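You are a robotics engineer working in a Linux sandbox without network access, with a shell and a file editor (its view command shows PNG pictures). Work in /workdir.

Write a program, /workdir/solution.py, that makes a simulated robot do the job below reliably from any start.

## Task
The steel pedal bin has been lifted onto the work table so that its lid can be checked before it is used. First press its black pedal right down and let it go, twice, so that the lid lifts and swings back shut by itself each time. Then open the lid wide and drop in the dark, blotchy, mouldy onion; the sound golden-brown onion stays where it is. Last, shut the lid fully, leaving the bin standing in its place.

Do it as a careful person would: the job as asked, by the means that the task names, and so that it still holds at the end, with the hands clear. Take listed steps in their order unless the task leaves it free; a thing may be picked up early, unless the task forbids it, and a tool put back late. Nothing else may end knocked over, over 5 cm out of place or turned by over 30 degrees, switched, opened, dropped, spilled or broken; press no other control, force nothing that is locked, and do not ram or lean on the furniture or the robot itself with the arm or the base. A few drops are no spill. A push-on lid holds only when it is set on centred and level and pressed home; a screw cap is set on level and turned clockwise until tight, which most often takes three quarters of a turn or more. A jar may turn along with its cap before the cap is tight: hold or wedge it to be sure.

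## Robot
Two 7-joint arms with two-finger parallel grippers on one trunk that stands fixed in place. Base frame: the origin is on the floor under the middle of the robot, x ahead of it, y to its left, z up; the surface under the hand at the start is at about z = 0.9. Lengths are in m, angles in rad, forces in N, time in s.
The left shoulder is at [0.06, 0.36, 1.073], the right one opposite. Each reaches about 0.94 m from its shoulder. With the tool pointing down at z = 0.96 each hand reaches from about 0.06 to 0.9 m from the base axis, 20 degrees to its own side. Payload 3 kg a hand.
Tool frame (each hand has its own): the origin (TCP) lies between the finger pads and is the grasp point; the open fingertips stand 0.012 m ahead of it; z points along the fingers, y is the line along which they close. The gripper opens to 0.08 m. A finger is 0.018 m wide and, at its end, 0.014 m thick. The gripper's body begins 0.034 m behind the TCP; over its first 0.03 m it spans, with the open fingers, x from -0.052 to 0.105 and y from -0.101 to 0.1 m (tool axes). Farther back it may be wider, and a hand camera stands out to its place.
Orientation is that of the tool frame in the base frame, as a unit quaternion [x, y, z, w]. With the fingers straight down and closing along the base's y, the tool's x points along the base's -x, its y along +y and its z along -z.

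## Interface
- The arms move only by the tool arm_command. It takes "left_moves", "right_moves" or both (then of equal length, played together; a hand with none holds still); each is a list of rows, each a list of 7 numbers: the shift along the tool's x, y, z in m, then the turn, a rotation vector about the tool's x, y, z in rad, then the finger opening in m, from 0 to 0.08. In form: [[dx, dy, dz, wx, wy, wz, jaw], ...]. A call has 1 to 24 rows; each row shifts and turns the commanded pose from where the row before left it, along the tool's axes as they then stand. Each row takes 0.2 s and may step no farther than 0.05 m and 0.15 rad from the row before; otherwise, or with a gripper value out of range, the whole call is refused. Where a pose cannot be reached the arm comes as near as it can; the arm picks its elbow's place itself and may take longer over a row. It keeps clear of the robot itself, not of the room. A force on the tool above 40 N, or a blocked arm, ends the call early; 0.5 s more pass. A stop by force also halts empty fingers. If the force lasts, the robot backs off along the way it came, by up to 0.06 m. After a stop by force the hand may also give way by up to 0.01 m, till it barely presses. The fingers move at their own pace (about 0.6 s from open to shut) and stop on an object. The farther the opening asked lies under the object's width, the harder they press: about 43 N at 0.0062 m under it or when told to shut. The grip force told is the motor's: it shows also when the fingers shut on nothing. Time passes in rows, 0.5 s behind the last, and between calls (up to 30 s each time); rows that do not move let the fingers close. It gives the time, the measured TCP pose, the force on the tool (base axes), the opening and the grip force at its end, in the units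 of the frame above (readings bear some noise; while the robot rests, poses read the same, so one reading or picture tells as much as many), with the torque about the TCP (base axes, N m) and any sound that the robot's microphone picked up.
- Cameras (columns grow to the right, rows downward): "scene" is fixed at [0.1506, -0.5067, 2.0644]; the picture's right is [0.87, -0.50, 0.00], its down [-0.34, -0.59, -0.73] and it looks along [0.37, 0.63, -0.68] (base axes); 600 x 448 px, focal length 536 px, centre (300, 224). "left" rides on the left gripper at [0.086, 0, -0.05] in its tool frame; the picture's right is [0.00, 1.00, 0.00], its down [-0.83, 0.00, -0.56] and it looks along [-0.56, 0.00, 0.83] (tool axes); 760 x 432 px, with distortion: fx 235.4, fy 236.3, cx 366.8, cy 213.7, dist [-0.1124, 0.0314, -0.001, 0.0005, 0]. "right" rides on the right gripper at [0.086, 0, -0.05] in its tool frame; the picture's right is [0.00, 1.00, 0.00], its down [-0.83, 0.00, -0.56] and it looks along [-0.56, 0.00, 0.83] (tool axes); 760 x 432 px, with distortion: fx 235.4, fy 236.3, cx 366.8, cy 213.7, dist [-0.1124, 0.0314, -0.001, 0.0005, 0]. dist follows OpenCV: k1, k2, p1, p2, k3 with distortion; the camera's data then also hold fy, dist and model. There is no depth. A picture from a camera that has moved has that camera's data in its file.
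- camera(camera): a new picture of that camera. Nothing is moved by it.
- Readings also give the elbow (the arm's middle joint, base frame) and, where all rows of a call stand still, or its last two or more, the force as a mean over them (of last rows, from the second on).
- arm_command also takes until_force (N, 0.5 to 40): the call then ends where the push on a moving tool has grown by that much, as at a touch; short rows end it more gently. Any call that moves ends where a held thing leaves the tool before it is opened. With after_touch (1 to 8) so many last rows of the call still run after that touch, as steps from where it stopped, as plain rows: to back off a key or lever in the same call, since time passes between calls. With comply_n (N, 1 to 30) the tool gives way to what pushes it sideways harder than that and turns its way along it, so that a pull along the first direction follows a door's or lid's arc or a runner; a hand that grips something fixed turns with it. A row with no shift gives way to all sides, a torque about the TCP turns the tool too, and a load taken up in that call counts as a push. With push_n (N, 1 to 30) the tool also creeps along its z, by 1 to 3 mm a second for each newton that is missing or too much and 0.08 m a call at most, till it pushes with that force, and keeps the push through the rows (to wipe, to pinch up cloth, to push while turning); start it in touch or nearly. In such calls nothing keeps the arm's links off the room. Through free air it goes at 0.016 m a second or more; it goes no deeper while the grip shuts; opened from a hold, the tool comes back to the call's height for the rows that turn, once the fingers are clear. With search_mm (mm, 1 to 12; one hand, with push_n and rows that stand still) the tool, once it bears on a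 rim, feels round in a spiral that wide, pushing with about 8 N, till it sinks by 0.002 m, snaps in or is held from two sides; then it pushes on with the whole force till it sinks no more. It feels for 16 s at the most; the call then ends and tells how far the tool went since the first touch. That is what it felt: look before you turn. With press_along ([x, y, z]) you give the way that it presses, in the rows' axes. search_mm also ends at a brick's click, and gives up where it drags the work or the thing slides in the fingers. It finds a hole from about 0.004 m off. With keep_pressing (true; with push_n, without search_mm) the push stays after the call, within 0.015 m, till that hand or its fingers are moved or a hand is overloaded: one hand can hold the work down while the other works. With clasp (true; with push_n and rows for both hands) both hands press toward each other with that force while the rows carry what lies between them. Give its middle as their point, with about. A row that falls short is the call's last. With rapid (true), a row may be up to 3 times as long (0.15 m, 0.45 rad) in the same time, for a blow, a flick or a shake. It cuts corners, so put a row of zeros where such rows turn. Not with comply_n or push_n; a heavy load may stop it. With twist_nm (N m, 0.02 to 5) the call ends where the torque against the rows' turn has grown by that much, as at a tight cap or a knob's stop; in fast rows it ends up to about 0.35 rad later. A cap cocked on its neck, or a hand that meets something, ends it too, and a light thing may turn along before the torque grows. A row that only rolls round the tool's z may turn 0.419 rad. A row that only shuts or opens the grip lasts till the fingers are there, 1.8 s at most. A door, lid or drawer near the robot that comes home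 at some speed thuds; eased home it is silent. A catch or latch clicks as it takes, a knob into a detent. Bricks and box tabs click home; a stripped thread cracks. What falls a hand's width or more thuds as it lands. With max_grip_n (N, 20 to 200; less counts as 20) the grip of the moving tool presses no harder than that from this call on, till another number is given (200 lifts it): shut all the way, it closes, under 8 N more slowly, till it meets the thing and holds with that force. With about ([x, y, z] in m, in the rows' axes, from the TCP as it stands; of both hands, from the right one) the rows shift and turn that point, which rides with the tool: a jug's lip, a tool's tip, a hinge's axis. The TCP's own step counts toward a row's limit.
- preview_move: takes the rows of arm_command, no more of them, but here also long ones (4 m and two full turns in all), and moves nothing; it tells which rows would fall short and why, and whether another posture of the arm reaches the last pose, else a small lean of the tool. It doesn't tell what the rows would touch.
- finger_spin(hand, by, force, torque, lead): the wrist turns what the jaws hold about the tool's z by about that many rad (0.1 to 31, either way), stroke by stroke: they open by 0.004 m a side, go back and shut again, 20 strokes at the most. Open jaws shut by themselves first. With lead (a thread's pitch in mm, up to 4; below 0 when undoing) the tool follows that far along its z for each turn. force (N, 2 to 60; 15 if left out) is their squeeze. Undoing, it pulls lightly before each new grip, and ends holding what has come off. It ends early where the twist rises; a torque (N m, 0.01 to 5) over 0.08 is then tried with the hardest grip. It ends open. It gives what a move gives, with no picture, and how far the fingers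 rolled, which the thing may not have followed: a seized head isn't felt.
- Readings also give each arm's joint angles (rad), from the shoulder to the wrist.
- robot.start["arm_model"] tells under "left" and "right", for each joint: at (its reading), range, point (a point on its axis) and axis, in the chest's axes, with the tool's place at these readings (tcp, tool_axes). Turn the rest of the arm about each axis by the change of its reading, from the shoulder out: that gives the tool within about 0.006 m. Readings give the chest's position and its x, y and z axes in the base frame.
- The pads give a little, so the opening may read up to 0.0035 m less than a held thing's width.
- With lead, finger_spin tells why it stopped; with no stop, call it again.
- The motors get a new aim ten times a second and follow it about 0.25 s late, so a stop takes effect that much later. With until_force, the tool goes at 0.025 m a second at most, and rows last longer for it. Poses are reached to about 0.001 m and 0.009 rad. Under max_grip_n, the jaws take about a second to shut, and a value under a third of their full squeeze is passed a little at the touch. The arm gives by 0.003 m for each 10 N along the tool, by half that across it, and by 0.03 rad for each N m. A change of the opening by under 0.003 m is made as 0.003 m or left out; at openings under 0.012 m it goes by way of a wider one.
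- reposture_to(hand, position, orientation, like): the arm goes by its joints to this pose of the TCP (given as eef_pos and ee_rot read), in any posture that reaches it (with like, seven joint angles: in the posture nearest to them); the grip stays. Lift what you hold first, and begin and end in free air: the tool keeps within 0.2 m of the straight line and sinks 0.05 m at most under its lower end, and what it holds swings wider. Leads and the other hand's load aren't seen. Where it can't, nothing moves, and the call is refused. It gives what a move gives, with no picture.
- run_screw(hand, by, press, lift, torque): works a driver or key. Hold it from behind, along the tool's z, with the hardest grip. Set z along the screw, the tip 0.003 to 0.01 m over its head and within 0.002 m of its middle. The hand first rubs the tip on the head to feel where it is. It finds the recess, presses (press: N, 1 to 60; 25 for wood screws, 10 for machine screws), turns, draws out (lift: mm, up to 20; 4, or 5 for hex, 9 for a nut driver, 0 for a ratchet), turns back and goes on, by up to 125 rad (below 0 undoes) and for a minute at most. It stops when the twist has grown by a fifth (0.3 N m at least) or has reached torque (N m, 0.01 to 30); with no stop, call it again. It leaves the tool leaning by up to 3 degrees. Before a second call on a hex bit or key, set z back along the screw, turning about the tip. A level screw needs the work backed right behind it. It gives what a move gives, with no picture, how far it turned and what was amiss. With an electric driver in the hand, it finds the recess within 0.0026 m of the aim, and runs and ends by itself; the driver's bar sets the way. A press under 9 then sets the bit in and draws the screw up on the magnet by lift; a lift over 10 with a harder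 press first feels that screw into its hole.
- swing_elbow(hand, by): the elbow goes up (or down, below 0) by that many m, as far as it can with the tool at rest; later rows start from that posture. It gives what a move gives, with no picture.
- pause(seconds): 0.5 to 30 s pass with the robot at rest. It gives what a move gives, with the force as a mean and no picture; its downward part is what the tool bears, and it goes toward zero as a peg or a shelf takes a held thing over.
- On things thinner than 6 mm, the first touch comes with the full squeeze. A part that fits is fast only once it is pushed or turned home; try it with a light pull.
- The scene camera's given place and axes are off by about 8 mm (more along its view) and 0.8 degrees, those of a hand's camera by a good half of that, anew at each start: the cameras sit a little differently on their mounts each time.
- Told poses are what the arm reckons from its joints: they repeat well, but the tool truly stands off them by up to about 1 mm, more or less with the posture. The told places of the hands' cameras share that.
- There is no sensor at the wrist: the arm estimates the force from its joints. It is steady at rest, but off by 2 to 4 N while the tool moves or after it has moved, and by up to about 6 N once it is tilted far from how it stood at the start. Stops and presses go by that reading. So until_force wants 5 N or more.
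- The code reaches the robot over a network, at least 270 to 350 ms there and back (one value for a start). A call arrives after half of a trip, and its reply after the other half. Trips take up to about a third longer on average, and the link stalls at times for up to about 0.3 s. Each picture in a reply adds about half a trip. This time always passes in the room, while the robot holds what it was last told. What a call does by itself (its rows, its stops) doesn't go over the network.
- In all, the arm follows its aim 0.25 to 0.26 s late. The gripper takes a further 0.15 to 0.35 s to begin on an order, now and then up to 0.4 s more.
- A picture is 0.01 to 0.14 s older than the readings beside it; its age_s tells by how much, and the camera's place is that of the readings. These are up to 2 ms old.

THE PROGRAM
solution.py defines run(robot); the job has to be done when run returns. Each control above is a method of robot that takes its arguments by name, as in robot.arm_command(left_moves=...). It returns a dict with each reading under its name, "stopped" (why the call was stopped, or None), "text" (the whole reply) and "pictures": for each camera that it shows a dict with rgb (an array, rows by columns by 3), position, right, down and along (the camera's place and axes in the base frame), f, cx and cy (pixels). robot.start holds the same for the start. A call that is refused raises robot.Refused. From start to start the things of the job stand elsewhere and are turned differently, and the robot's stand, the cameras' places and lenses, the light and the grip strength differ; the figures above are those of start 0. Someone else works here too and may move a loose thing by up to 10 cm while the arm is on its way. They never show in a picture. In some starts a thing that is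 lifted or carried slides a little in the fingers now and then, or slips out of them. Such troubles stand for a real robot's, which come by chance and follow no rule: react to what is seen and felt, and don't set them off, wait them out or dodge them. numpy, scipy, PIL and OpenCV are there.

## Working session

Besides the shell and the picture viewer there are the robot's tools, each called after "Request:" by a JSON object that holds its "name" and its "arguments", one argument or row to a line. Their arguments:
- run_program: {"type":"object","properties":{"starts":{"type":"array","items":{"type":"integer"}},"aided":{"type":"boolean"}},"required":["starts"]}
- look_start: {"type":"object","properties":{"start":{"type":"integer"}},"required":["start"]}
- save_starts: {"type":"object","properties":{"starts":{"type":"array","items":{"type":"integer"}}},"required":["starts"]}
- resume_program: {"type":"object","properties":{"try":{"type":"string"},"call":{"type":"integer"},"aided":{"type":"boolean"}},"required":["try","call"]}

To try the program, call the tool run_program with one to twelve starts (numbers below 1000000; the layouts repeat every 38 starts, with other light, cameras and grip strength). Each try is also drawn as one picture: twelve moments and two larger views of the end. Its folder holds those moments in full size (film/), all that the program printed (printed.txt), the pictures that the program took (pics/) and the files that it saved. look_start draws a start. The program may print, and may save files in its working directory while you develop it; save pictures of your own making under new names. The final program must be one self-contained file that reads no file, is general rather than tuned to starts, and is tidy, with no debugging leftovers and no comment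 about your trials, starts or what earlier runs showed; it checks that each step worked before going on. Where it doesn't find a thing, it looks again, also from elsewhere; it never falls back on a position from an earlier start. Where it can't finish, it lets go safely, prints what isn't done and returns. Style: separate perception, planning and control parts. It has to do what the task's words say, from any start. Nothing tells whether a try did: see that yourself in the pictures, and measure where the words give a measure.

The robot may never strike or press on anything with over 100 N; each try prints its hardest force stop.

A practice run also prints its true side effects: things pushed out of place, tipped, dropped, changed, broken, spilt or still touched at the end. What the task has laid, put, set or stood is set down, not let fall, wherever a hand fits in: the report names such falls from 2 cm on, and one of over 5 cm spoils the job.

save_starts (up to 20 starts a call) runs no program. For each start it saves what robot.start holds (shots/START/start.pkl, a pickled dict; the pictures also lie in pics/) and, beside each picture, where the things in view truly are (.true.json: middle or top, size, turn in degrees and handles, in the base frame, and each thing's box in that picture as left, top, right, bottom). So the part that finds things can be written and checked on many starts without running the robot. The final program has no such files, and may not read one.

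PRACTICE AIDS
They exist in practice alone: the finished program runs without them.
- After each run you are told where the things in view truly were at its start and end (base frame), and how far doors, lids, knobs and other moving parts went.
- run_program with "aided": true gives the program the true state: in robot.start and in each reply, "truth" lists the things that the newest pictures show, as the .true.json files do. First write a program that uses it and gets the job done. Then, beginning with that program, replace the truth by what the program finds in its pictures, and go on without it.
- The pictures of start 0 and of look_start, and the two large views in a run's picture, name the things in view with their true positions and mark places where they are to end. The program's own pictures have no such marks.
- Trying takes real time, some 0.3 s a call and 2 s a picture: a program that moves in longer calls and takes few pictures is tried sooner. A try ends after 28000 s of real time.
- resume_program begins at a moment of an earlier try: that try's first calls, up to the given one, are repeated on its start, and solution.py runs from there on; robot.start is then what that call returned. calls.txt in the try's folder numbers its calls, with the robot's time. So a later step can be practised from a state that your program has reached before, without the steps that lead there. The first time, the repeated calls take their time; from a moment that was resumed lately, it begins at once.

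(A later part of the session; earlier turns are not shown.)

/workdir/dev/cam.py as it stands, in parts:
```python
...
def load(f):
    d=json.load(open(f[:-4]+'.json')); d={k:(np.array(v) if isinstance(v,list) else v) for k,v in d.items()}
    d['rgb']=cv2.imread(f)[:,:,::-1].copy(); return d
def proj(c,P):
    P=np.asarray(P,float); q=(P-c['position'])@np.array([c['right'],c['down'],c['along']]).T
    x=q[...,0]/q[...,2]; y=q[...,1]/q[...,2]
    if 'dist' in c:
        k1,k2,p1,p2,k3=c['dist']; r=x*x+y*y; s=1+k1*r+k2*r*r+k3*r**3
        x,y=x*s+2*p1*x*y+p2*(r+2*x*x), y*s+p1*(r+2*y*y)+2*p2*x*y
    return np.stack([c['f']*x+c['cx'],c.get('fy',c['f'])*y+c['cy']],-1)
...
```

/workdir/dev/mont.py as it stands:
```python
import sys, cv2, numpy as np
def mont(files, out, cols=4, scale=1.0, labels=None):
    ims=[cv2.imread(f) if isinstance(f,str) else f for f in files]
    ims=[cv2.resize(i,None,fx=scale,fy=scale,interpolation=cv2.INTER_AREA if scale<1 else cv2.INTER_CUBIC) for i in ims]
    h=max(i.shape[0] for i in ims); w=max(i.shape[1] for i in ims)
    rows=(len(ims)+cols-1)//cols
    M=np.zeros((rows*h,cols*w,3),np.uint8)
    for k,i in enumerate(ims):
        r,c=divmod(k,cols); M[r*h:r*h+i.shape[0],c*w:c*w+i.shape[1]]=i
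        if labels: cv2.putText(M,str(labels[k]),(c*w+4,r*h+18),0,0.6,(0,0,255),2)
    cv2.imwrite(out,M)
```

Request:
{"name": "run_program", "arguments": {
  "starts": [1],
  "aided": true
}}

```text
start 1: the program ran to its end; ended at 47 s after 32 calls; force stops 0; side effects: none; picture: runs/007_start1/film.png
truly, at the start (base frame, m): pedal middle [0.6, -0.1, 0.939], turned to -0.0 degrees (shut 0.0, open 6.0); pedal bin lid middle [0.749, -0.1, 1.263], turned to -0.0 degrees (shut 0.0, open 94.0); mouldy onion middle [0.6, 0.15, 0.939], turned -90.0 degrees; pedal bin middle [0.75, -0.1, 1.072], turned -90.0 degrees; onion middle [0.58, -0.4, 0.939], turned -90.0 degrees; kitchen scale tare button middle [0.744, 0.275, 0.919], slid to -0.0 (shut 0.0, open 0.002)
truly, at the end (base frame, m): pedal middle [0.6, -0.1, 0.939], turned to -0.0 degrees (shut 0.0, open 6.0); pedal bin lid middle [0.749, -0.1, 1.263], turned to -0.0 degrees (shut 0.0, open 94.0); mouldy onion middle [0.6, 0.15, 0.939], turned -90.0 degrees; pedal bin middle [0.75, -0.1, 1.072], turned -90.0 degrees; large glass mixing bowl middle [0.9, -0.35, 0.952], turned -90.0 degrees; kitchen scale tare button middle [0.744, 0.275, 0.919], slid to -0.0 (shut 0.0, open 0.002)
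truly, parts that move: pedal turns from 0 (shut) to 6 (open) degrees: -0 at the start, -0 to -0 on the way, -0 at the end; pedal bin lid turns from 0 (shut) to 94 (open) degrees: -0 at the start, -0 to 94 on the way, -0 at the end; kitchen scale tare button slides from 0 (shut) to 2 (open) mm: -0 at the start, -0 to -0 on the way, -0 at the end
0.0, 'pedal bin lid': 94.0} [0.75, -0.1, 1.072] 0 [-2.402, -0.691, 2.286, 1.016, -0.188, 0.065, 0.691] [0.2819, -0.2421, 1.2819] 
t=20.4 right [ 0.7567 -0.1789  1.4353] F [ 1.3 -0.5 -2. ] gap 0.0 20.6 stop None [] []
   back {'pedal': -0.0, 'pedal bin lid': 94.0} [0.75, -0.1, 1.072] 0 [-1.681, -0.468, 1.614, 1.71, -0.286, -0.199, 0.75] [0.1582, -0.2241, 1.3528] 
every row is in reach
t=26.9 right [ 0.8626 -0.2709  1.3766] F [ 0.9  2.7 -0.9] gap 0.08 0.0 stop None [] []
   pre {'pedal': -0.0, 'pedal bin lid': 94.0} [0.75, -0.1, 1.072] 0 [-2.567, -0.744, 2.004, 1.126, 2.227, 1.349, -1.51] [0.302, -0.2931, 1.282] 
t=30.0 right [ 0.8839 -0.2038  1.3721] F [ 2.5  0.6 -1. ] gap 0.08 0.1 stop None [] []
   cage {'pedal': -0.0, 'pedal bin lid': 94.0} [0.75, -0.1, 1.072] 0 [-2.56, -0.838, 2.019, 0.965, 2.264, 1.222, -1.449] [0.317, -0.28, 1.258] 
t=33.2 right [ 0.8652 -0.2024  1.3727] F [ 0.8  1.7 -0.9] gap 0.08 0.2 stop None [] []
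   th 85 {'pedal': -0.0, 'pedal bin lid': 94.0} [0.75, -0.1, 1.072] 0 [-2.463, -0.763, 1.991, 1.114, 2.231, 1.244, -1.503] [0.2962, -0.2659, 1.2781] 
t=35.1 right [ 0.8531 -0.2031  1.3726] F [ 2.3  1.  -1.9] gap 0.08 0.0 stop None [] []
   th 80 {'pedal': -0.0, 'pedal bin lid': 91.4} [0.75, -0.1, 1.072] 0 [-2.405, -0.717, 1.972, 1.196, 2.21, 1.253, -1.532] [0.283, -0.26, 1.2902] 
t=37.0 right [ 0.8423 -0.2031  1.3692] F [ 1.8  1.2 -0.8] gap 0.08 0.0 stop None [] []
   th 75 {'pedal': -0.0, 'pedal bin lid': 86.4} [0.75, -0.1, 1.072] 0 [-2.351, -0.679, 1.953, 1.271, 2.19, 1.258, -1.566] [0.2711, -0.256, 1.3] 
t=39.1 right [ 0.822  -0.2028  1.3628] F [ 1.   2.9 -0.7] gap 0.08 0.1 stop None [] []
   th 65 {'pedal': -0.0, 'pedal bin lid': 76.0} [0.75, -0.1, 1.072] 0 [-2.253, -0.609, 1.916, 1.395, 2.155, 1.26, -1.621] [0.2491, -0.2509, 1.316] 
t=41.2 right [ 0.8038 -0.2034  1.3512] F [ 0.7  1.6 -1.1] gap 0.08 0.0 stop None [] []
   th 55 {'pedal': -0.0, 'pedal bin lid': 49.6} [0.75, -0.1, 1.072] 0 [-2.173, -0.532, 1.902, 1.504, 2.112, 1.243, -1.688] [0.228, -0.253, 1.3319] 
t=44.1 right [ 0.8028 -0.3254  1.3519] F [ 1.4  1.  -0.6] gap 0.08 0.0 stop None [] ['heard: thud']
   out {'pedal': -0.0, 'pedal bin lid': -0.0} [0.75, -0.1, 1.072] 0 [-2.403, -0.559, 1.894, 1.487, 2.108, 1.473, -1.669] [0.253, -0.29, 1.3269] 
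t=46.4 right [ 0.8028 -0.3252  1.3518] F [ 1.8  1.3 -0.4] gap 0.08 0.1 stop None [] []
   later {'pedal': -0.0, 'pedal bin lid': -0.0} [0.75, -0.1, 1.072] 0 [-2.403, -0.559, 1.894, 1.487, 2.108, 1.473, -1.67] [0.253, -0.29, 1.3269]
```

```bash
cd /workdir; python3 - <<'E'
import sys; sys.path.insert(0,'dev')
from cam import *; from mont import mont
ims=[]
for f in ['shots/2/pics/000_left.png','shots/9/pics/000_right.png','runs/004_start2/pics/002_left.png']:
    c=load(f); im=c['rgb'][260:380,:,::-1]
    im=np.hstack([im[:,190:310],im[:,425:545]])
    im=(255*(im/255.)**0.6).astype(np.uint8)
    ims.append(cv2.resize(im,None,fx=4,fy=4,interpolation=cv2.INTER_CUBIC))
# nominal projection of a pad box
c=dict(position=np.array([0.086,0,-0.05]),right=np.array([0,1,0]),down=np.array([-0.8268,0,-0.5625]),along=np.array([-0.5625,0,0.8268]),f=235.4,fy=236.3,cx=366.8,cy=213.7,dist=[-0.1124,0.0314,-0.001,0.0005,0])
for x in (0.009,-0.009):
  for z in (0.012,-0.009):
    print(x,z,[proj(c,[x,y,z]).round(1) for y in (-0.054,-0.04,0.04,0.054)])
mont(ims,'dev/m1.png',2,1)
E
```

```text
0.009 0.012 [array([238.2, 282.5]), array([270.2, 283.5]), array([463.6, 283.5]), array([495.7, 282.5])]
0.009 -0.009 [array([213.7, 329.2]), array([251.4, 331.2]), array([482.4, 331.3]), array([520.3, 329.3])]
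-0.009 0.012 [array([250.9, 307.8]), array([280. , 308.8]), array([453.8, 308.9]), array([483. , 307.9])]
-0.009 -0.009 [array([231.7, 353. ]), array([265.4, 354.8]), array([468.4, 355. ]), array([502.3, 353.2])]
```

View /workdir/dev/m1.png

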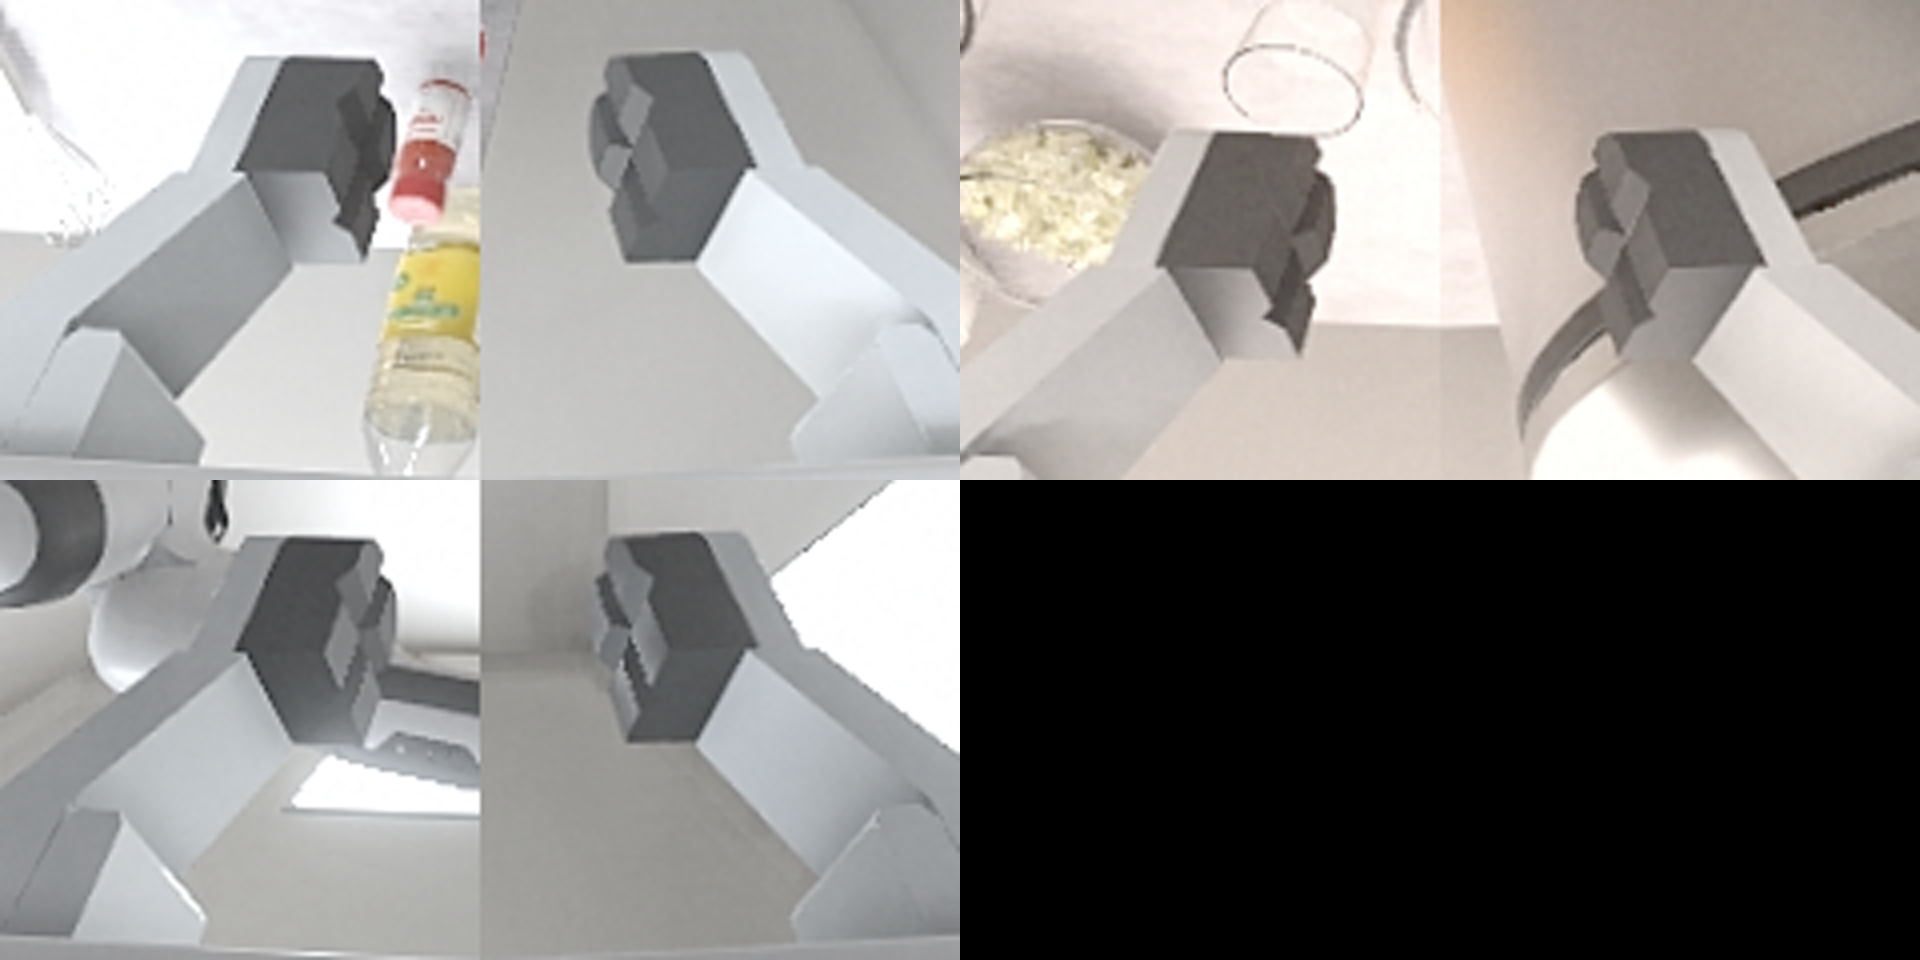

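```bash
cd /workdir; cat > dev/p0_head.py <<'E'
"""Pedal bin: work the pedal twice, open the lid, bin the mouldy onion, shut the lid.

Parts: known shapes, perception, planning, control, and the job's steps.
Lengths are in m; angles are in degrees unless a name says otherwise.
"""
from dataclasses import dataclass
from typing import NamedTuple

import cv2
import numpy as np
from scipy.optimize import least_squares
from scipy.spatial.transform import Rotation

# --------------------------------------------------------------------------------------
# Known shapes
# --------------------------------------------------------------------------------------

SIDE = {"left": 1.0, "right": -1.0}
OTHER = {"left": "right", "right": "left"}
TABLE_Z = 0.9

# Tool frame: the fingers point along z and close along y; the camera stands out along x.
JAW_OPEN = 0.08
TIP_AHEAD = 0.012
FINGER_HALF_WIDTH = 0.009
PALM_BEHIND = 0.034
CAMERA_OUT = 0.105
WRIST_BEHIND, WRIST_ASIDE = 0.207, 0.088

# Bin frame: the origin is under the bin's middle, x runs from the pedal to the hinge, z is up.
BIN_RADIUS = 0.125
RIM_HEIGHT = 0.345
HINGE = np.array([0.125, 0.0, 0.349])
PEDAL_FRONT, PEDAL_BACK, PEDAL_HALF_WIDTH = -0.178, -0.130, 0.045
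PEDAL_TOP, PEDAL_THICKNESS = 0.044, 0.010
PEDAL_TRAVEL = 0.030

# Lid frame: u runs from the hinge to the tab, v to the bin's left, w out of the lid's top.
LID_UNDERSIDE, LID_SHOULDER = -0.004, 0.007
TAB_ROOT, TAB_END, TAB_HALF_WIDTH, TAB_THICKNESS = 0.251, 0.275, 0.034, 0.004
LID_WIDE = 94.0

ONION_RADIUS = 0.0365
ONION_MIDDLE = 0.034


def sin(degrees):
    return np.sin(np.radians(degrees))


def cos(degrees):
    return np.cos(np.radians(degrees))


def turn(axis, degrees):
    return Rotation.from_euler(axis, degrees, degrees=True).as_matrix()


def unit(vectors):
    return vectors / np.linalg.norm(vectors, axis=-1, keepdims=True)


def stack(x, y, z):
    return np.stack(np.broadcast_arrays(x, y, z), axis=-1).astype(float)


class Pose(NamedTuple):
    position: np.ndarray
    axes: np.ndarray

    def point(self, local):
        return np.asarray(local, float) @ self.axes.T + self.position

    def local(self, points):
        return (np.asarray(points, float) - self.position) @ self.axes

    def shifted(self, shift):
        return Pose(self.position + shift, self.axes)

    def backed(self, distance):
        return self.shifted(-distance * self.axes[:, 2])


@dataclass(frozen=True)
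class Bin:
    x: float
    y: float
    z: float
    yaw: float

    @property
    def frame(self):
        return Pose(np.array([self.x, self.y, self.z]), turn("z", self.yaw))

    def lid(self, angle):
        """The lid's frame (u, v, w) when it stands open by this angle."""
        axes = self.frame.axes @ turn("y", angle) @ np.diag([-1.0, 1.0, 1.0])
        return Pose(self.frame.point(HINGE), axes)


E
cat > dev/p2_plan.py <<'E'
# --------------------------------------------------------------------------------------
# Planning
# --------------------------------------------------------------------------------------

def tool_axes(tilt, yaw):
    """Fingers tilted forward from straight down, facing along yaw, the camera behind them."""
    return turn("z", yaw) @ turn("y", -tilt) @ np.diag([-1.0, 1.0, -1.0])


def pose_with(tool_point, at, axes):
    """The pose that puts a point of the tool at a place."""
    return Pose(at - axes @ tool_point, axes)


def shoulder(hand):
    return np.array([0.06, 0.36 * SIDE[hand], 1.073])


def heading(start, end):
    return np.degrees(np.arctan2(end[1] - start[1], end[0] - start[0]))


def survey_pose(hand, attempt):
    """High and drawn back, looking over the table; each attempt looks from elsewhere."""
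    x, y, z, tilt, inward = [(0.28, 0.26, 1.42, 20, 20), (0.33, 0.36, 1.48, 5, 5),
                             (0.36, 0.22, 1.46, 30, -10)][attempt % 3]
    return Pose(np.array([x, y * SIDE[hand], z]), tool_axes(tilt, -inward * SIDE[hand]))


def watch_pose(hand, bin_):
    """Out of the other hand's way, with the whole bin and its raised lid in view."""
    at = np.array([bin_.x - 0.25, bin_.y + 0.38 * SIDE[hand], bin_.z + 0.54])
    return Pose(at, tool_axes(35, heading(at, bin_.frame.position)))


def front_pose(bin_):
    """Before the bin, with both the tab and the pedal in view."""
    return Pose(bin_.frame.point([-0.24, 0, 0.44]), tool_axes(15, bin_.yaw))


def pedal_pose(bin_, height):
    """Shut fingertips at a height over the pedal, leaning so that the wrist clears the bin."""
    at = bin_.frame.point([PEDAL_FRONT + 0.016, 0, PEDAL_TOP + height])
    return pose_with([FINGER_HALF_WIDTH, 0, TIP_AHEAD], at, tool_axes(20, bin_.yaw))


def lift_pose(hand, bin_, angle, u, aside, w, dip):
    """The shut fingertips' upper edge at a point of the lid, pointing down by dip."""
    at = bin_.lid(angle).point([u, aside * SIDE[hand], w])
    return pose_with([-FINGER_HALF_WIDTH, 0, TIP_AHEAD], at, tool_axes(90 - dip, bin_.yaw))


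def under_tab_path(hand, bin_):
    return [lift_pose(hand, bin_, 0, u, 0, -0.018, 30) for u in (TAB_END + 0.035, TAB_ROOT + 0.008)]


def lid_opening_path(hand, bin_):
    """Up by the tab; once the lid is steep, down its underside to stay within reach."""
    tab = TAB_ROOT + 0.009
    by_tab = [(angle, tab, 0, 0, dip) for angle, dip in
              [(0, 30), (10, 30), (20, 25), (30, 20), (40, 15), (50, 8), (60, 0)]]
    by_underside = [(angle, u, aside, LID_UNDERSIDE, 0) for angle, u, aside in
                    [(64, 0.25, 0), (68, 0.23, 0), (74, 0.21, 0.015), (82, 0.2, 0.03),
                     (LID_WIDE - 2, 0.2, 0.03)]]
    return [lift_pose(hand, bin_, *key) for key in by_tab + by_underside]


def facing_lid_pose(hand, bin_):
    """Drawn back from the open lid, with its edge in view."""
    at = bin_.frame.point([-0.03, 0.12 * SIDE[hand], 0.56])
    return Pose(at, tool_axes(65, bin_.yaw - 15 * SIDE[hand]))


def straddle_pose(hand, bin_, angle, slant, inset, dip=0.0):
    """Open jaws astride the lid's edge, the inner fingertip under it and inset from the edge.

    The tool comes in slanted from the hand's side and meets the edge where it points at the
    lid's middle: at the side of an upright lid for a large slant, at the tab for none.
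    """
    lid = bin_.lid(angle)
    z = tool_axes(90 - dip, bin_.yaw - slant * SIDE[hand])[:, 2]
    normal = lid.axes[:, 2]
    across = unit(normal - (normal @ z) * z)
    inward = unit(z - (normal @ z) * normal)
    y = SIDE[hand] * across
    at = lid.point([BIN_RADIUS, 0, LID_UNDERSIDE]) - (BIN_RADIUS - inset) * inward
    return pose_with([0, -SIDE[hand] * JAW_OPEN / 2, TIP_AHEAD], at,
                     np.column_stack([np.cross(y, z), y, z]))


def hook_pose(hand, bin_, angle):
    """Astride the side of the upright lid, touching it with neither finger."""
    pose = straddle_pose(hand, bin_, angle, 55, 0.055)
    return pose.shifted(-0.022 * bin_.lid(angle).axes[:, 2])


def lid_shutting_path(hand, bin_):
    """Draw the lid past its balance, then bear it down while sliding round to the tab."""
    on_tab = BIN_RADIUS * 2 - TAB_ROOT - 0.009
    keys = [(75, 55, 0.055), (63, 53, 0.053), (56, 45, 0.040), (50, 33, 0.028), (45, 20, 0.018),
            (41, 9, 0.013), (37, 0, 0.008), (30, 0, on_tab, 5), (20, 0, on_tab, 12),
            (10, 0, on_tab, 20), (3, 0, on_tab, 20)]
    return [straddle_pose(hand, bin_, *key) for key in keys]


def hand_outline():
    """Points (tool frame) round the open fingers, the gripper, its camera and the wrist."""
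    boxes = [((-0.01, 0.01), (-0.056, 0.056), (-PALM_BEHIND, TIP_AHEAD)),
             ((-0.032, 0.032), (-0.102, 0.102), (-0.1, -PALM_BEHIND)),
             ((-0.052, CAMERA_OUT), (-0.03, 0.03), (-0.1, -PALM_BEHIND)),
             ((-0.05, 0.05), (-0.05, 0.05), (-0.29, -0.1))]
    grids = [np.meshgrid(*[np.linspace(low, high, 5) for low, high in box]) for box in boxes]
    return np.vstack([stack(*grid).reshape(-1, 3) for grid in grids])


def grasp_pose(hand, onion, bin_, others):
    """The most natural grasp from above that keeps the hand off the bin and the other things."""
    outline = hand_outline()
    natural = heading(shoulder(hand), onion)

    def cost(pose, tilt, swing):
        points = pose.point(outline)
        room = np.linalg.norm(bin_.frame.local(points)[:, :2], axis=1).min() - BIN_RADIUS
        for other in others:
            room = min(room, np.linalg.norm(points - other, axis=1).min() - ONION_RADIUS)
        return max(0.0, 0.05 - room) * 5000 + abs(swing) * 0.2 + tilt

    options = []
    for tilt in (0, 10, 20):
        for swing in range(-100, 101, 10):
            pose = Pose(onion, tool_axes(tilt, natural + swing)).backed(0.004)
            options.append((cost(pose, tilt, swing), pose))
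    return min(options, key=lambda option: option[0])[1]


def drop_pose(hand, bin_):
    """As low and upright over the bin's mouth as the arm's reach allows."""
    yaw = heading(shoulder(hand), bin_.frame.position)
    for tilt in range(10, 61, 5):
        camera_dip = CAMERA_OUT * sin(tilt) - PALM_BEHIND * cos(tilt)
        at = bin_.frame.point([-0.02, 0, RIM_HEIGHT + 0.025 + camera_dip])
        pose = Pose(at, tool_axes(tilt, yaw))
        wrist = pose.point([WRIST_ASIDE, 0, -WRIST_BEHIND])
        if np.linalg.norm(wrist - shoulder(hand)) < 0.67:
            break
    return pose


E
cat > dev/p3_ctrl.py <<'E'
# --------------------------------------------------------------------------------------
# Control
# --------------------------------------------------------------------------------------

class Arms:
    """Turns poses into rows and keeps track of what each hand was last told."""

    MAX_ROWS = 24
    MAX_TURN_RAD = 0.12

    def __init__(self, robot):
        self.robot = robot
        self.reading = robot.start
        self.aim = {hand: self.pose(hand) for hand in SIDE}
        self.jaw = {hand: JAW_OPEN for hand in SIDE}
        self.heard = ""

    def pose(self, hand):
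        return Pose(np.array(self.reading[f"{hand}_eef_pos"], float),
                    Rotation.from_quat(self.reading[f"{hand}_ee_rot"]).as_matrix())

    def gap(self, hand):
        return self.reading[f"{hand}_finger_gap"]

    def force(self, hand):
        return np.array(self.reading[f"{hand}_contact_force"], float)

    def rows(self, hand, path, step, max_turn=MAX_TURN_RAD):
        """Rows along a path, each with the pose that it leads to."""
        position, axes = self.aim[hand]
        rows = []
        for goal in path:
            shift = goal.position - position
            spin = Rotation.from_matrix(axes.T @ goal.axes).as_rotvec()
            count = max(1, int(np.ceil(max(np.linalg.norm(shift) / step,
                                           np.linalg.norm(spin) / max_turn))))
            for _ in range(count):
                row = [*(axes.T @ shift / count), *(spin / count), self.jaw[hand]]
                position = position + shift / count
                axes = axes @ Rotation.from_rotvec(spin / count).as_matrix()
                rows.append(([float(value) for value in row], Pose(position, axes)))
        return rows

    def play(self, rows, **options):
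        """Play each hand's rows together; return why they were stopped, or None."""
        length = max(len(own) for own in rows.values())
        for hand, own in rows.items():
            own += [([0.0] * 6 + [self.jaw[hand]], own[-1][1])] * (length - len(own))
        self.heard = ""
        for first in range(0, length, self.MAX_ROWS):
            part = {hand: own[first:first + self.MAX_ROWS] for hand, own in rows.items()}
            moves = {f"{hand}_moves": [row for row, _ in own] for hand, own in part.items()}
            self.take(self.robot.arm_command(**moves, **options))
            for hand, own in part.items():
                self.aim[hand] = self.pose(hand) if self.reading["stopped"] else own[-1][1]
            if self.reading["stopped"]:
                return self.reading["stopped"]
        return None

    def take(self, reply):
        self.reading = reply
        self.heard += str(reply.get("heard", ""))

    def move(self, hand, path, step=0.04, **options):
        return self.play({hand: self.rows(hand, path, step)}, **options)

    def move_both(self, paths):
        return self.play({hand: self.rows(hand, path, 0.04) for hand, path in paths.items()})

    def set_jaw(self, hand, opening, **options):
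        self.jaw[hand] = opening
        return self.move(hand, [self.aim[hand]], **options)

    def wait(self, seconds):
        self.take(self.robot.pause(seconds=seconds))


E
cat > dev/e5.py <<'E'
import pickle
np.set_printoptions(precision=4, suppress=True, linewidth=200)
FORCE_HAND=None
def run(robot):
    a=Arms(robot); S={'truth':robot.start['truth']}; log=[]
    def T(n): return [x for x in S['truth'] if x['name']==n][0]
    def look(cam,tag):
        o=robot.camera(camera=cam)
        old={x['name']:x for x in S['truth']}; old.update({x['name']:x for x in o['truth']}); S['truth']=list(old.values())
        log.append(dict(tag=tag,cam=cam,pic=o['pictures'][cam],truth=S['truth'],reading={k:v for k,v in a.reading.items() if k not in('pictures','truth')}))
        b=T('pedal bin'); print('   look',tag,cam,'lid',T('pedal bin lid')['now'],'ped',T('pedal')['now'],b['centre'][:2],b['yaw'],b['tilt'],T('mouldy onion')['centre'])
    def mv(h,path,tag,**kw):
        s=a.move(h,path,**kw)
        print(f"{a.reading['time']:.0f}",tag,h,'err',(1000*(a.pose(h).position-path[-1].position)).round(1),'F',a.force(h),'gap',a.gap(h),np.round(a.reading[h+'_joint angles'],2),'elb',np.round(a.reading[h+'_elbow'],2),a.heard,s or '')
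        return s
    try:
        c=T('pedal bin'); b=Bin(c['centre'][0],c['centre'][1],0.9,c['yaw']+90)
        w=FORCE_HAND or ('left' if b.y>0.01 else 'right'); o=OTHER[w]
        a.move_both({h:[survey_pose(h,0)] for h in SIDE}); look('left','survey'); look('right','survey')
        a.move_both({w:[front_pose(b)],o:[watch_pose(o,b)]}); look(w,'front'); look(o,'watch')
        a.jaw[w]=0
        mv(w,[pedal_pose(b,0.14).shifted(b.frame.axes[:,0]*-0.06)],'low'); look(w,'low')
        mv(w,[pedal_pose(b,0.015)],'above')
        for k in range(2):
            rows=a.rows(w,[pedal_pose(b,-0.027)],0.004); a.play({w:rows},until_force=30)
            mv(w,[pedal_pose(b,-0.037)],'press',step=0.0015,until_force=20); print('   z',a.pose(w).position[2])
            if k==0: look(o,'pressed')
            mv(w,[pedal_pose(b,0.015)],'release',step=0.006)
            look(o,'released')
        mv(w,[pedal_pose(b,0.14).shifted(b.frame.axes[:,0]*-0.06),front_pose(b)],'front'); look(w,'front2')
        p=under_tab_path(w,b); mv(w,p[:1],'pre'); look(w,'pretab'); mv(w,p[1:],'under',step=0.012)
        p=lid_opening_path(w,b); mv(w,p[:4],'lift',step=0.016); look(o,'lift'); mv(w,p[4:],'open',step=0.014)
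        mv(w,[p[-1].backed(0.06),facing_lid_pose(w,b)],'back'); look(w,'facing'); look(o,'open')
        a.jaw[w]=0.08
        mv(w,[watch_pose(w,b)],'park'); look(w,'open')
        on=np.array(T('mouldy onion')['centre']); on[2]=0.9+ONION_MIDDLE
        k='left'; g=grasp_pose(k,on,b,[])
        mv(k,[g.backed(0.30),g.backed(0.22)],'high'); look(k,'high')
        mv(k,[g.backed(0.09)],'hover'); look(k,'hover')
        on=np.array(T('mouldy onion')['centre']); on[2]=0.9+ONION_MIDDLE; g=grasp_pose(k,on,b,[])
        mv(k,[g.backed(0.09),g.backed(0.05)],'near'); look(k,'near')
        mv(k,[g],'down',until_force=8); look(k,'down')
        a.jaw[k]=0; mv(k,[a.aim[k]],'grip',max_grip_n=30); print(a.reading[k+'_grasp_force'])
        d=drop_pose(k,b); up=Pose(np.array([*g.position[:2],1.35]),g.axes)
        mv(k,[up],'up'); look(k,'held')
        mv(k,[Pose(np.array([*d.position[:2],1.35]),d.axes),d],'drop')
        a.jaw[k]=0.08; mv(k,[a.aim[k]],'let go'); print(a.reading['text'].split('\n')[-2:])
        look(k,'dropped')
        mv(k,[Pose(np.array([*d.position[:2],1.4]),tool_axes(-10 if b.x<0.62 else 15,heading(shoulder(k),d.position)))],'peek'); look(k,'peek')
        mv(k,[watch_pose(k,b)],'park')
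        a.jaw[w]=0.08
        mv(w,[facing_lid_pose(w,b)],'facing'); look(w,'facing2')
        h=hook_pose(w,b,94)
        mv(w,[h.backed(0.09)],'prehook'); look(w,'prehook')
        mv(w,[h],'hook',step=0.012)
        p=lid_shutting_path(w,b)
        for i in range(0,len(p),2):
            mv(w,p[i:i+2],'shut%d'%i,step=0.012); look(o,'shut')
        e=p[-1].shifted([0,0,-0.03]); mv(w,[e],'home',step=0.004)
        mv(w,[e.shifted(-0.05*b.frame.axes[:,0]),front_pose(b)],'front'); look(w,'end'); look(o,'end')
    finally:
        pickle.dump(log,open('log.pkl','wb'))
E
cat dev/p0_head.py dev/p2_plan.py dev/p3_ctrl.py dev/e5.py > solution.py; python3 -c "
import solution as s, numpy as np
b=s.Bin(0.75,-0.1,0.9,0)
print(s.hook_pose('right',b,94)); print(s.hook_pose('left',b,94)); print(s.lid_shutting_path('right',b)[-1]); print(s.lid_opening_path('right',b)[-1]);print(s.drop_pose('left',b))"
```

```text
Pose(position=array([ 0.8833, -0.2026,  1.3687]), axes=array([[-0.0697, -0.8162,  0.5736],
       [ 0.0488,  0.5715,  0.8192],
       [-0.9964,  0.0851, -0.    ]]))
Pose(position=array([0.8833, 0.0026, 1.3687]), axes=array([[-0.0697,  0.8162,  0.5736],
       [-0.0488,  0.5715, -0.8192],
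       [-0.9964, -0.0851, -0.    ]]))
Pose(position=array([ 0.6176, -0.1   ,  1.3003]), axes=array([[ 0.    , -0.342 ,  0.9397],
       [-1.    , -0.    ,  0.    ],
       [ 0.    , -0.9397, -0.342 ]]))
Pose(position=array([ 0.866, -0.13 ,  1.44 ]), axes=array([[-0.,  0.,  1.],
       [ 0.,  1.,  0.],
       [-1.,  0., -0.]]))
Pose(position=array([ 0.73  , -0.1   ,  1.3365]), axes=array([[-0.4772,  0.5547,  0.6816],
       [ 0.3182,  0.8321, -0.4544],
       [-0.8192,  0.    , -0.5736]]))
```

Request:
{"name": "run_program", "arguments": {
  "starts": [1],
  "aided": true
}}

```text
start 1: the program ran to its end; ended at 118 s after 70 calls; force stops 0; side effects: none; picture: runs/008_start1/film.png
truly, at the start (base frame, m): pedal middle [0.6, -0.1, 0.939], turned to -0.0 degrees (shut 0.0, open 6.0); pedal bin lid middle [0.749, -0.1, 1.263], turned to -0.0 degrees (shut 0.0, open 94.0); mouldy onion middle [0.6, 0.15, 0.939], turned -90.0 degrees; pedal bin middle [0.75, -0.1, 1.072], turned -90.0 degrees; onion middle [0.58, -0.4, 0.939], turned -90.0 degrees; kitchen scale tare button middle [0.744, 0.275, 0.919], slid to -0.0 (shut 0.0, open 0.002)
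truly, at the end (base frame, m): pedal middle [0.6, -0.1, 0.939], turned to -0.0 degrees (shut 0.0, open 6.0); pedal bin lid middle [0.866, -0.1, 1.375], turned to 79.3 degrees (shut 0.0, open 94.0); pedal bin middle [0.75, -0.1, 1.072], turned -90.0 degrees; kitchen scale tare button middle [0.744, 0.275, 0.919], slid to -0.0 (shut 0.0, open 0.002); kitchen scale middle [0.83, 0.33, 0.909], turned -90.0 degrees
truly, parts that move: pedal turns from 0 (shut) to 6 (open) degrees: -0 at the start, -0 to 6.5 on the way, -0 at the end; pedal bin lid turns from 0 (shut) to 94 (open) degrees: -0 at the start, -0 to 94 on the way, 79.3 at the end; kitchen scale tare button slides from 0 (shut) to 2 (open) mm: -0 at the start, -0 to -0 on the way, -0 at the end
k left lid 94.0 ped -0.0 [0.75, -0.1] -90.0 0 [0.814, -0.141, 0.962]
87 park left err [  16.   -14.7 -225.9] F [-0.2  0.4  2.9] gap 0.08 [ 0.56 -0.69 -0.39  2.61  0.87  0.47 -1.54] elb [-0.04  0.46  1.36]  
89 facing right err [ 0.7 -0.6  0.4] F [ 1.3 -0.3 -1. ] gap 0.08 [-2.16  0.07  2.4   1.64  0.    0.42 -0.05] elb [ 0.13 -0.36  1.39]  
   look facing2 right lid 94.0 ped -0.0 [0.75, -0.1] -90.0 0 [0.814, -0.141, 0.962]
93 prehook right err [ 0.6  0.  -0.8] F [ 1.8  1.5 -0.6] gap 0.08 [-2.59 -0.5   2.26  1.32  1.97  1.25 -1.56] elb [ 0.26 -0.31  1.33]  
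   look prehook right lid 94.0 ped -0.0 [0.75, -0.1] -90.0 0 [0.814, -0.141, 0.962]
96 hook right err [-0.2 -0.8 -0.3] F [ 1.1  1.2 -0.5] gap 0.08 [-2.62 -0.75  2.22  0.98  2.12  1.16 -1.42] elb [ 0.31 -0.29  1.27]  
98 shut0 right err [ 0.2 -0.3 -1.4] F [ 1.9  0.7 -0.9] gap 0.08 [-2.35 -0.51  2.1   1.3   2.01  1.11 -2.14] elb [ 0.24 -0.27  1.33]  
   look shut left lid 79.9 ped -0.0 [0.75, -0.1] -90.0 0 [0.815, -0.141, 0.962]
101 shut2 right err [ 0.8 -0.6 -0.4] F [ 2.2  0.5 -2.3] gap 0.08 [-1.71 -0.13  1.87  1.59  1.83  0.42 -2.71] elb [ 0.15 -0.31  1.38]  
   look shut left lid 79.3 ped -0.0 [0.75, -0.1] -90.0 0 [0.815, -0.141, 0.962]
104 shut4 right err [ 0.7 -0.5 -0.6] F [ 1.8  0.1 -1.1] gap 0.08 [-1.39 -0.34  1.7   1.46  2.25 -0.2  -3.35] elb [ 0.12 -0.23  1.37]  
   look shut left lid 79.3 ped -0.0 [0.75, -0.1] -90.0 0 [0.815, -0.141, 0.962]
107 shut6 right err [-0.6  0.5 -0.2] F [ 1.2  0.6 -1.9] gap 0.08 [-1.36 -0.36  1.82  1.44  2.18 -0.5  -3.39] elb [ 0.11 -0.22  1.36]  
   look shut left lid 79.3 ped -0.0 [0.75, -0.1] -90.0 0 [0.815, -0.141, 0.962]
110 shut8 right err [ 1.1 -1.6  9.6] F [ 1.3  0.8 -1.7] gap 0.08 [-1.34 -0.3   1.83  1.5   2.45 -0.57 -3.65] elb [ 0.11 -0.23  1.37]  
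   look shut left lid 79.3 ped -0.0 [0.75, -0.1] -90.0 0 [0.815, -0.141, 0.962]
112 shut10 right err [ 2.4 -0.5  9.3] F [ 2.1 -0.6 -2.3] gap 0.08 [-1.22 -0.33  1.74  1.64  2.33 -0.5  -3.47] elb [ 0.1  -0.22  1.37]  
   look shut left lid 79.3 ped -0.0 [0.75, -0.1] -90.0 0 [0.815, -0.141, 0.962]
115 home right err [ 3.6 -0.9  9.5] F [ 0.9 -0.6 -1.8] gap 0.08 [-1.18 -0.39  1.7   1.74  2.26 -0.43 -3.32] elb [ 0.09 -0.21  1.36]  
117 front right err [ 53.   -1.6 -55.7] F [ 1.7  0.  -1.5] gap 0.08 [-1.03 -0.52  1.42  1.68  2.85 -0.57 -3.64] elb [ 0.05 -0.19  1.35]  
   look end right lid 79.3 ped -0.0 [0.75, -0.1] -90.0 0 [0.815, -0.141, 0.962]
   look end left lid 79.3 ped -0.0 [0.75, -0.1] -90.0 0 [0.815, -0.141, 0.962]
```

```bash
cd /workdir; ls runs/008_start1; sed -n 1,52p runs/008_start1/printed.txt | cut -c1-190 | sed 's/ \+/ /g' | head -48
```

```text
calls.txt
film
film.png
log.pkl
pics
printed.txt
solution.py
 look survey left lid -0.0 ped -0.0 [0.75, -0.1] -90.0 0 [0.6, 0.15, 0.939]
 look survey right lid -0.0 ped -0.0 [0.75, -0.1] -90.0 0 [0.6, 0.15, 0.939]
 look front right lid -0.0 ped -0.0 [0.75, -0.1] -90.0 0 [0.6, 0.15, 0.939]
 look watch left lid -0.0 ped -0.0 [0.75, -0.1] -90.0 0 [0.6, 0.15, 0.939]
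12 low right err [-0.3 -0.1 0.4] F [-0.6 0.2 -0.5] gap 0.0 [-0.01 -0.22 0.53 2.31 -0.09 0.72 0.58] elb [ 0.06 -0.32 1.4 ] 
 look low right lid -0.0 ped -0.0 [0.75, -0.1] -90.0 0 [0.6, 0.15, 0.939]
14 above right err [-0.6 0.1 0.3] F [-0.2 -0.3 -0.2] gap 0.0 [-0.05 0.17 0.51 2.24 -0.51 0.48 0.86] elb [ 0.19 -0.33 1.37] 
19 press right err [0.6 0.1 8. ] F [ 0.7 -1.8 13.1] gap 0.0 [ 0.01 0.26 0.44 2.24 -0.66 0.4 0.99] elb [ 0.22 -0.32 1.36] 
 z 0.9294
 look pressed left lid 68.2 ped 6.5 [0.75, -0.1] -90.0 0 [0.6, 0.15, 0.939]
22 release right err [-0.5 -0.1 0.2] F [-0.3 -0.1 -0.8] gap 0.0 [-0.04 0.17 0.5 2.24 -0.5 0.48 0.86] elb [ 0.19 -0.33 1.37] thud 
 look released left lid -0.0 ped -0.0 [0.75, -0.1] -90.0 0 [0.6, 0.15, 0.939]
28 press right err [ 0.3 -0.3 7.9] F [-0.1 -3.3 13.6] gap 0.0 [-0.03 0.27 0.47 2.24 -0.68 0.41 1. ] elb [ 0.22 -0.33 1.36] 
 z 0.9293
31 release right err [ 0.1 -0.5 0. ] F [-0.2 0.8 0. ] gap 0.0 [-0.07 0.17 0.53 2.24 -0.51 0.48 0.86] elb [ 0.19 -0.33 1.37] thud 
 look released left lid -0.0 ped -0.0 [0.75, -0.1] -90.0 0 [0.6, 0.15, 0.939]
34 front right err [0.3 0.1 0.3] F [ 0.3 0.7 -1.2] gap 0.0 [-0.01 -0.24 0.49 1.67 -0.01 1.45 0.48] elb [ 0.06 -0.32 1.4 ] 
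 look front2 right lid -0.0 ped -0.0 [0.75, -0.1] -90.0 0 [0.6, 0.15, 0.939]
37 pre right err [ 0.8 -0.2 -0.1] F [ 1.6 0.1 -0.9] gap 0.0 [-0.39 -0.56 0.8 2.43 -0.4 0.18 0.91] elb [-0.03 -0.26 1.37] 
 look pretab right lid -0.0 ped -0.0 [0.75, -0.1] -90.0 0 [0.6, 0.15, 0.939]
40 under right err [0.2 0. 0.4] F [ 2.3 0.9 -1. ] gap 0.0 [-0.6 -0.44 0.95 2.3 -0.48 0.16 0.94] elb [ 0.02 -0.25 1.38] 
43 lift right err [ 0.2 -0.2 -0.1] F [ 0.9 -0.2 -2.6] gap 0.0 [-0.63 -0.38 0.92 2. -0.51 0.26 0.86] elb [ 0.04 -0.27 1.39] 
 look lift left lid 29.6 ped -0.0 [0.75, -0.1] -90.0 0 [0.6, 0.15, 0.939]
50 open right err [ 1. -0.3 -0.2] F [ 2.6 0. -2. ] gap 0.0 [-2.45 -0.66 2.36 1. -0.39 0.08 0.83] elb [ 0.28 -0.25 1.29] 
52 back right err [ 0.5 0.6 -1.5] F [ 2.4 0.8 -2.5] gap 0.0 [-2.18 0.08 2.42 1.66 0.01 0.41 -0.06] elb [ 0.13 -0.36 1.39] 
 look facing right lid 94.0 ped -0.0 [0.75, -0.1] -90.0 0 [0.6, 0.15, 0.939]
 look open left lid 94.0 ped -0.0 [0.75, -0.1] -90.0 0 [0.6, 0.15, 0.939]
57 park right err [ 1.3 0.7 -0.7] F [1.2 0.8 0.8] gap 0.08 [-2.12 0.65 2.23 1.52 -0.04 1.64 -0.89] elb [ 0.04 -0.52 1.35] 
 look open right lid 94.0 ped -0.0 [0.75, -0.1] -90.0 0 [0.6, 0.15, 0.939]
61 high left err [-0.3 -0.1 0.7] F [0.1 0.6 0.2] gap 0.08 [ 0.42 0.05 -0.04 1.78 0. 1.31 0. ] elb [0.15 0.32 1.38] 
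 look high left lid 94.0 ped -0.0 [0.75, -0.1] -90.0 0 [0.6, 0.15, 0.939]
63 hover left err [ 0. -0.5 0.7] F [0.1 0.8 0.9] gap 0.08 [ 0.41 0.13 -0.04 2.01 0. 0.99 -0. ] elb [0.18 0.31 1.38] 
 look hover left lid 94.0 ped -0.0 [0.75, -0.1] -90.0 0 [0.6, 0.15, 0.939]
65 near left err [-0.5 -0.6 0.6] F [-1.1 0.3 -0.1] gap 0.08 [ 0.4 0.18 -0.03 2.06 0. 0.9 -0. ] elb [0.19 0.31 1.37] 
 look near left lid 94.0 ped -0.0 [0.75, -0.1] -90.0 0 [0.6, 0.15, 0.939]
69 down left err [ 0.2 -1. 4.9] F [-0.9 0.9 0.5] gap 0.08 [ 0.4 0.25 -0.03 2.09 0.01 0.8 -0. ] elb [0.21 0.3 1.36] stopped in row 2 (left hand): the force on the tool changed by
 look down left lid 94.0 ped -0.0 [0.75, -0.1] -90.0 0 [0.6, 0.15, 0.939]
71 grip left err [-0.5 0.4 0. ] F [-0.5 0.1 -0.4] gap 0.071 [ 0.4 0.25 -0.03 2.09 0.01 0.8 -0. ] elb [0.21 0.3 1.36] 
28.1
74 up left err [ 0.7 0.3 -0.6] F [-1.2 0.7 -1.3] gap 0.071 [ 0.38 0.22 -0.01 1.04 0. 1.88 -0. ] elb [0.2 0.31 1.36] 
 look held left lid 94.0 ped -0.0 [0.75, -0.1] -90.0 0 [0.6, 0.15, 1.346]
78 drop left err [ 0.5 1.2 -0.4] F [-1.8 0.2 -0.4] gap 0.071 [ 0.53 0.42 0.09 1.22 -0.09 0.55 0.06] elb [0.23 0.25 1.33] 
79 let go left err [ 0.5 0.7 -0.1] F [-1.8 0.4 0.6] gap 0.08 [ 0.53 0.42 0.09 1.22 -0.09 0.55 0.06] elb [0.23 0.25 1.33] thud 
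['chest axes: [[1.0, 0.0, 0.0], [0.0, 1.0, 0.0], [0.0, 0.0, 1.0]]', 'heard: thud']
 look dropped left lid 94.0 ped -0.0 [0.75, -0.1] -90.0 0 [0.815, -0.141, 0.962]
82 peek left err [ 0.9 0.1 -44.3] F [0.9 0.2 0.8] gap 0.08 [ 0.57 0.77 0.09 0.45 -0.08 1.21 0.03] elb [0.29 0.2 1.24] 
 look peek left lid 94.0 ped -0.0 [0.75, -0.1] -90.0 0 [0.814, -0.141, 0.962]
87 park left err [ 16. -14.7 -225.9] F [-0.2 0.4 2.9] gap 0.08 [ 0.56 -0.69 -0.39 2.61 0.87 0.47 -1.54] elb [-0.04 0.46 1.36] 
```

View /workdir/runs/008_start1/film.png

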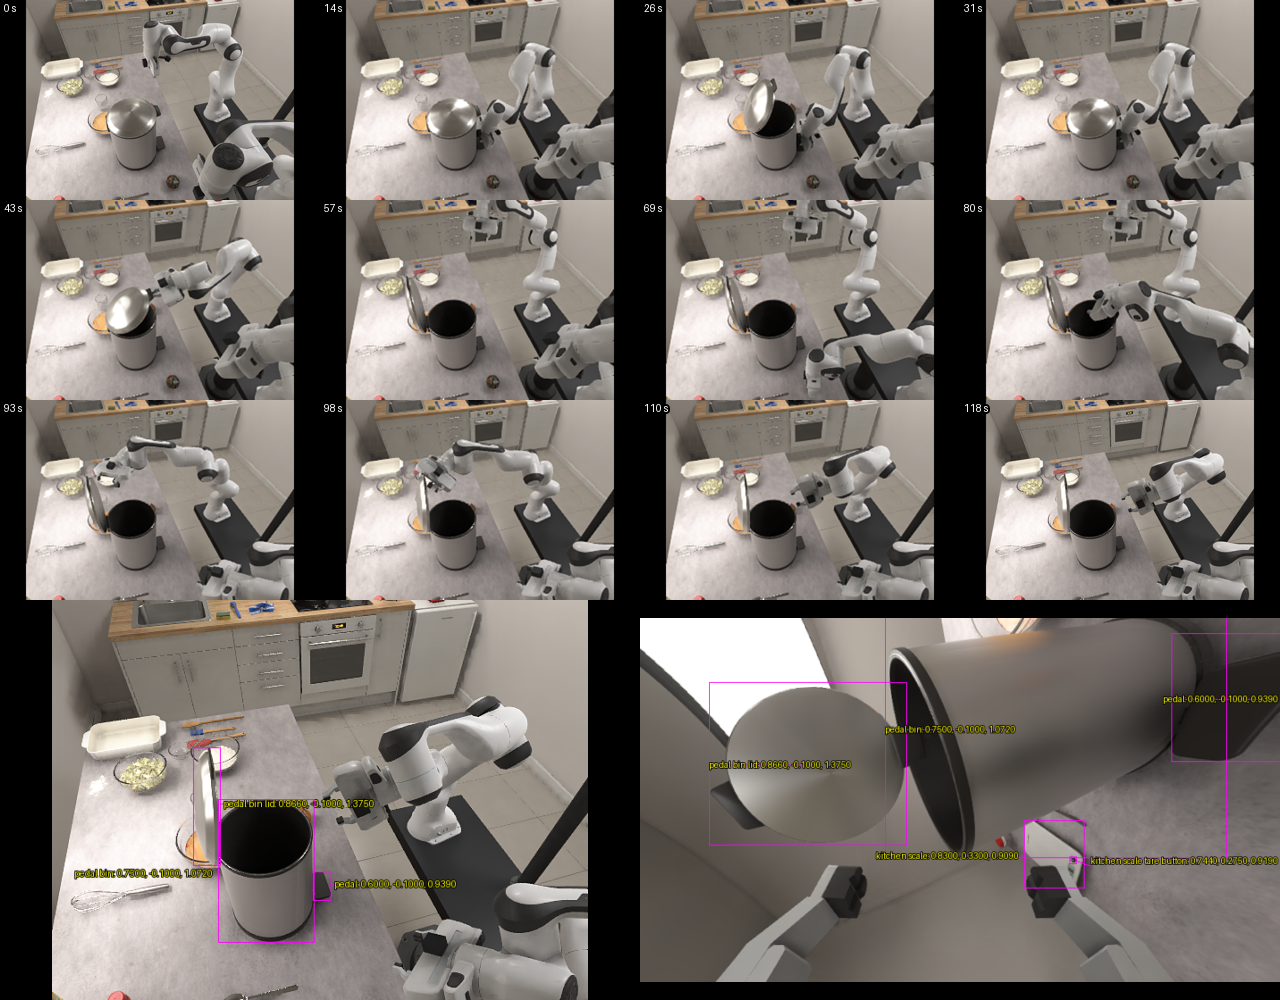

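```bash
cd /workdir; cat > dev/show.py <<'E'
import sys,pickle,cv2; sys.path.insert(0,'dev')
from mont import mont
log=pickle.load(open(sys.argv[1]+'/log.pkl','rb')); tags=sys.argv[2].split(',')
sel=[l for l in log if l['tag'] in tags]
mont([l['pic']['rgb'][:,:,::-1].copy() for l in sel],'dev/m1.png',int(sys.argv[3]),float(sys.argv[4]),[l['tag']+' '+l['cam'] for l in sel])
E
python3 dev/show.py runs/008_start1 survey,front,watch,pressed,facing,high,hover,down,dropped,peek,prehook 3 0.8
```

```text
(no output)
```

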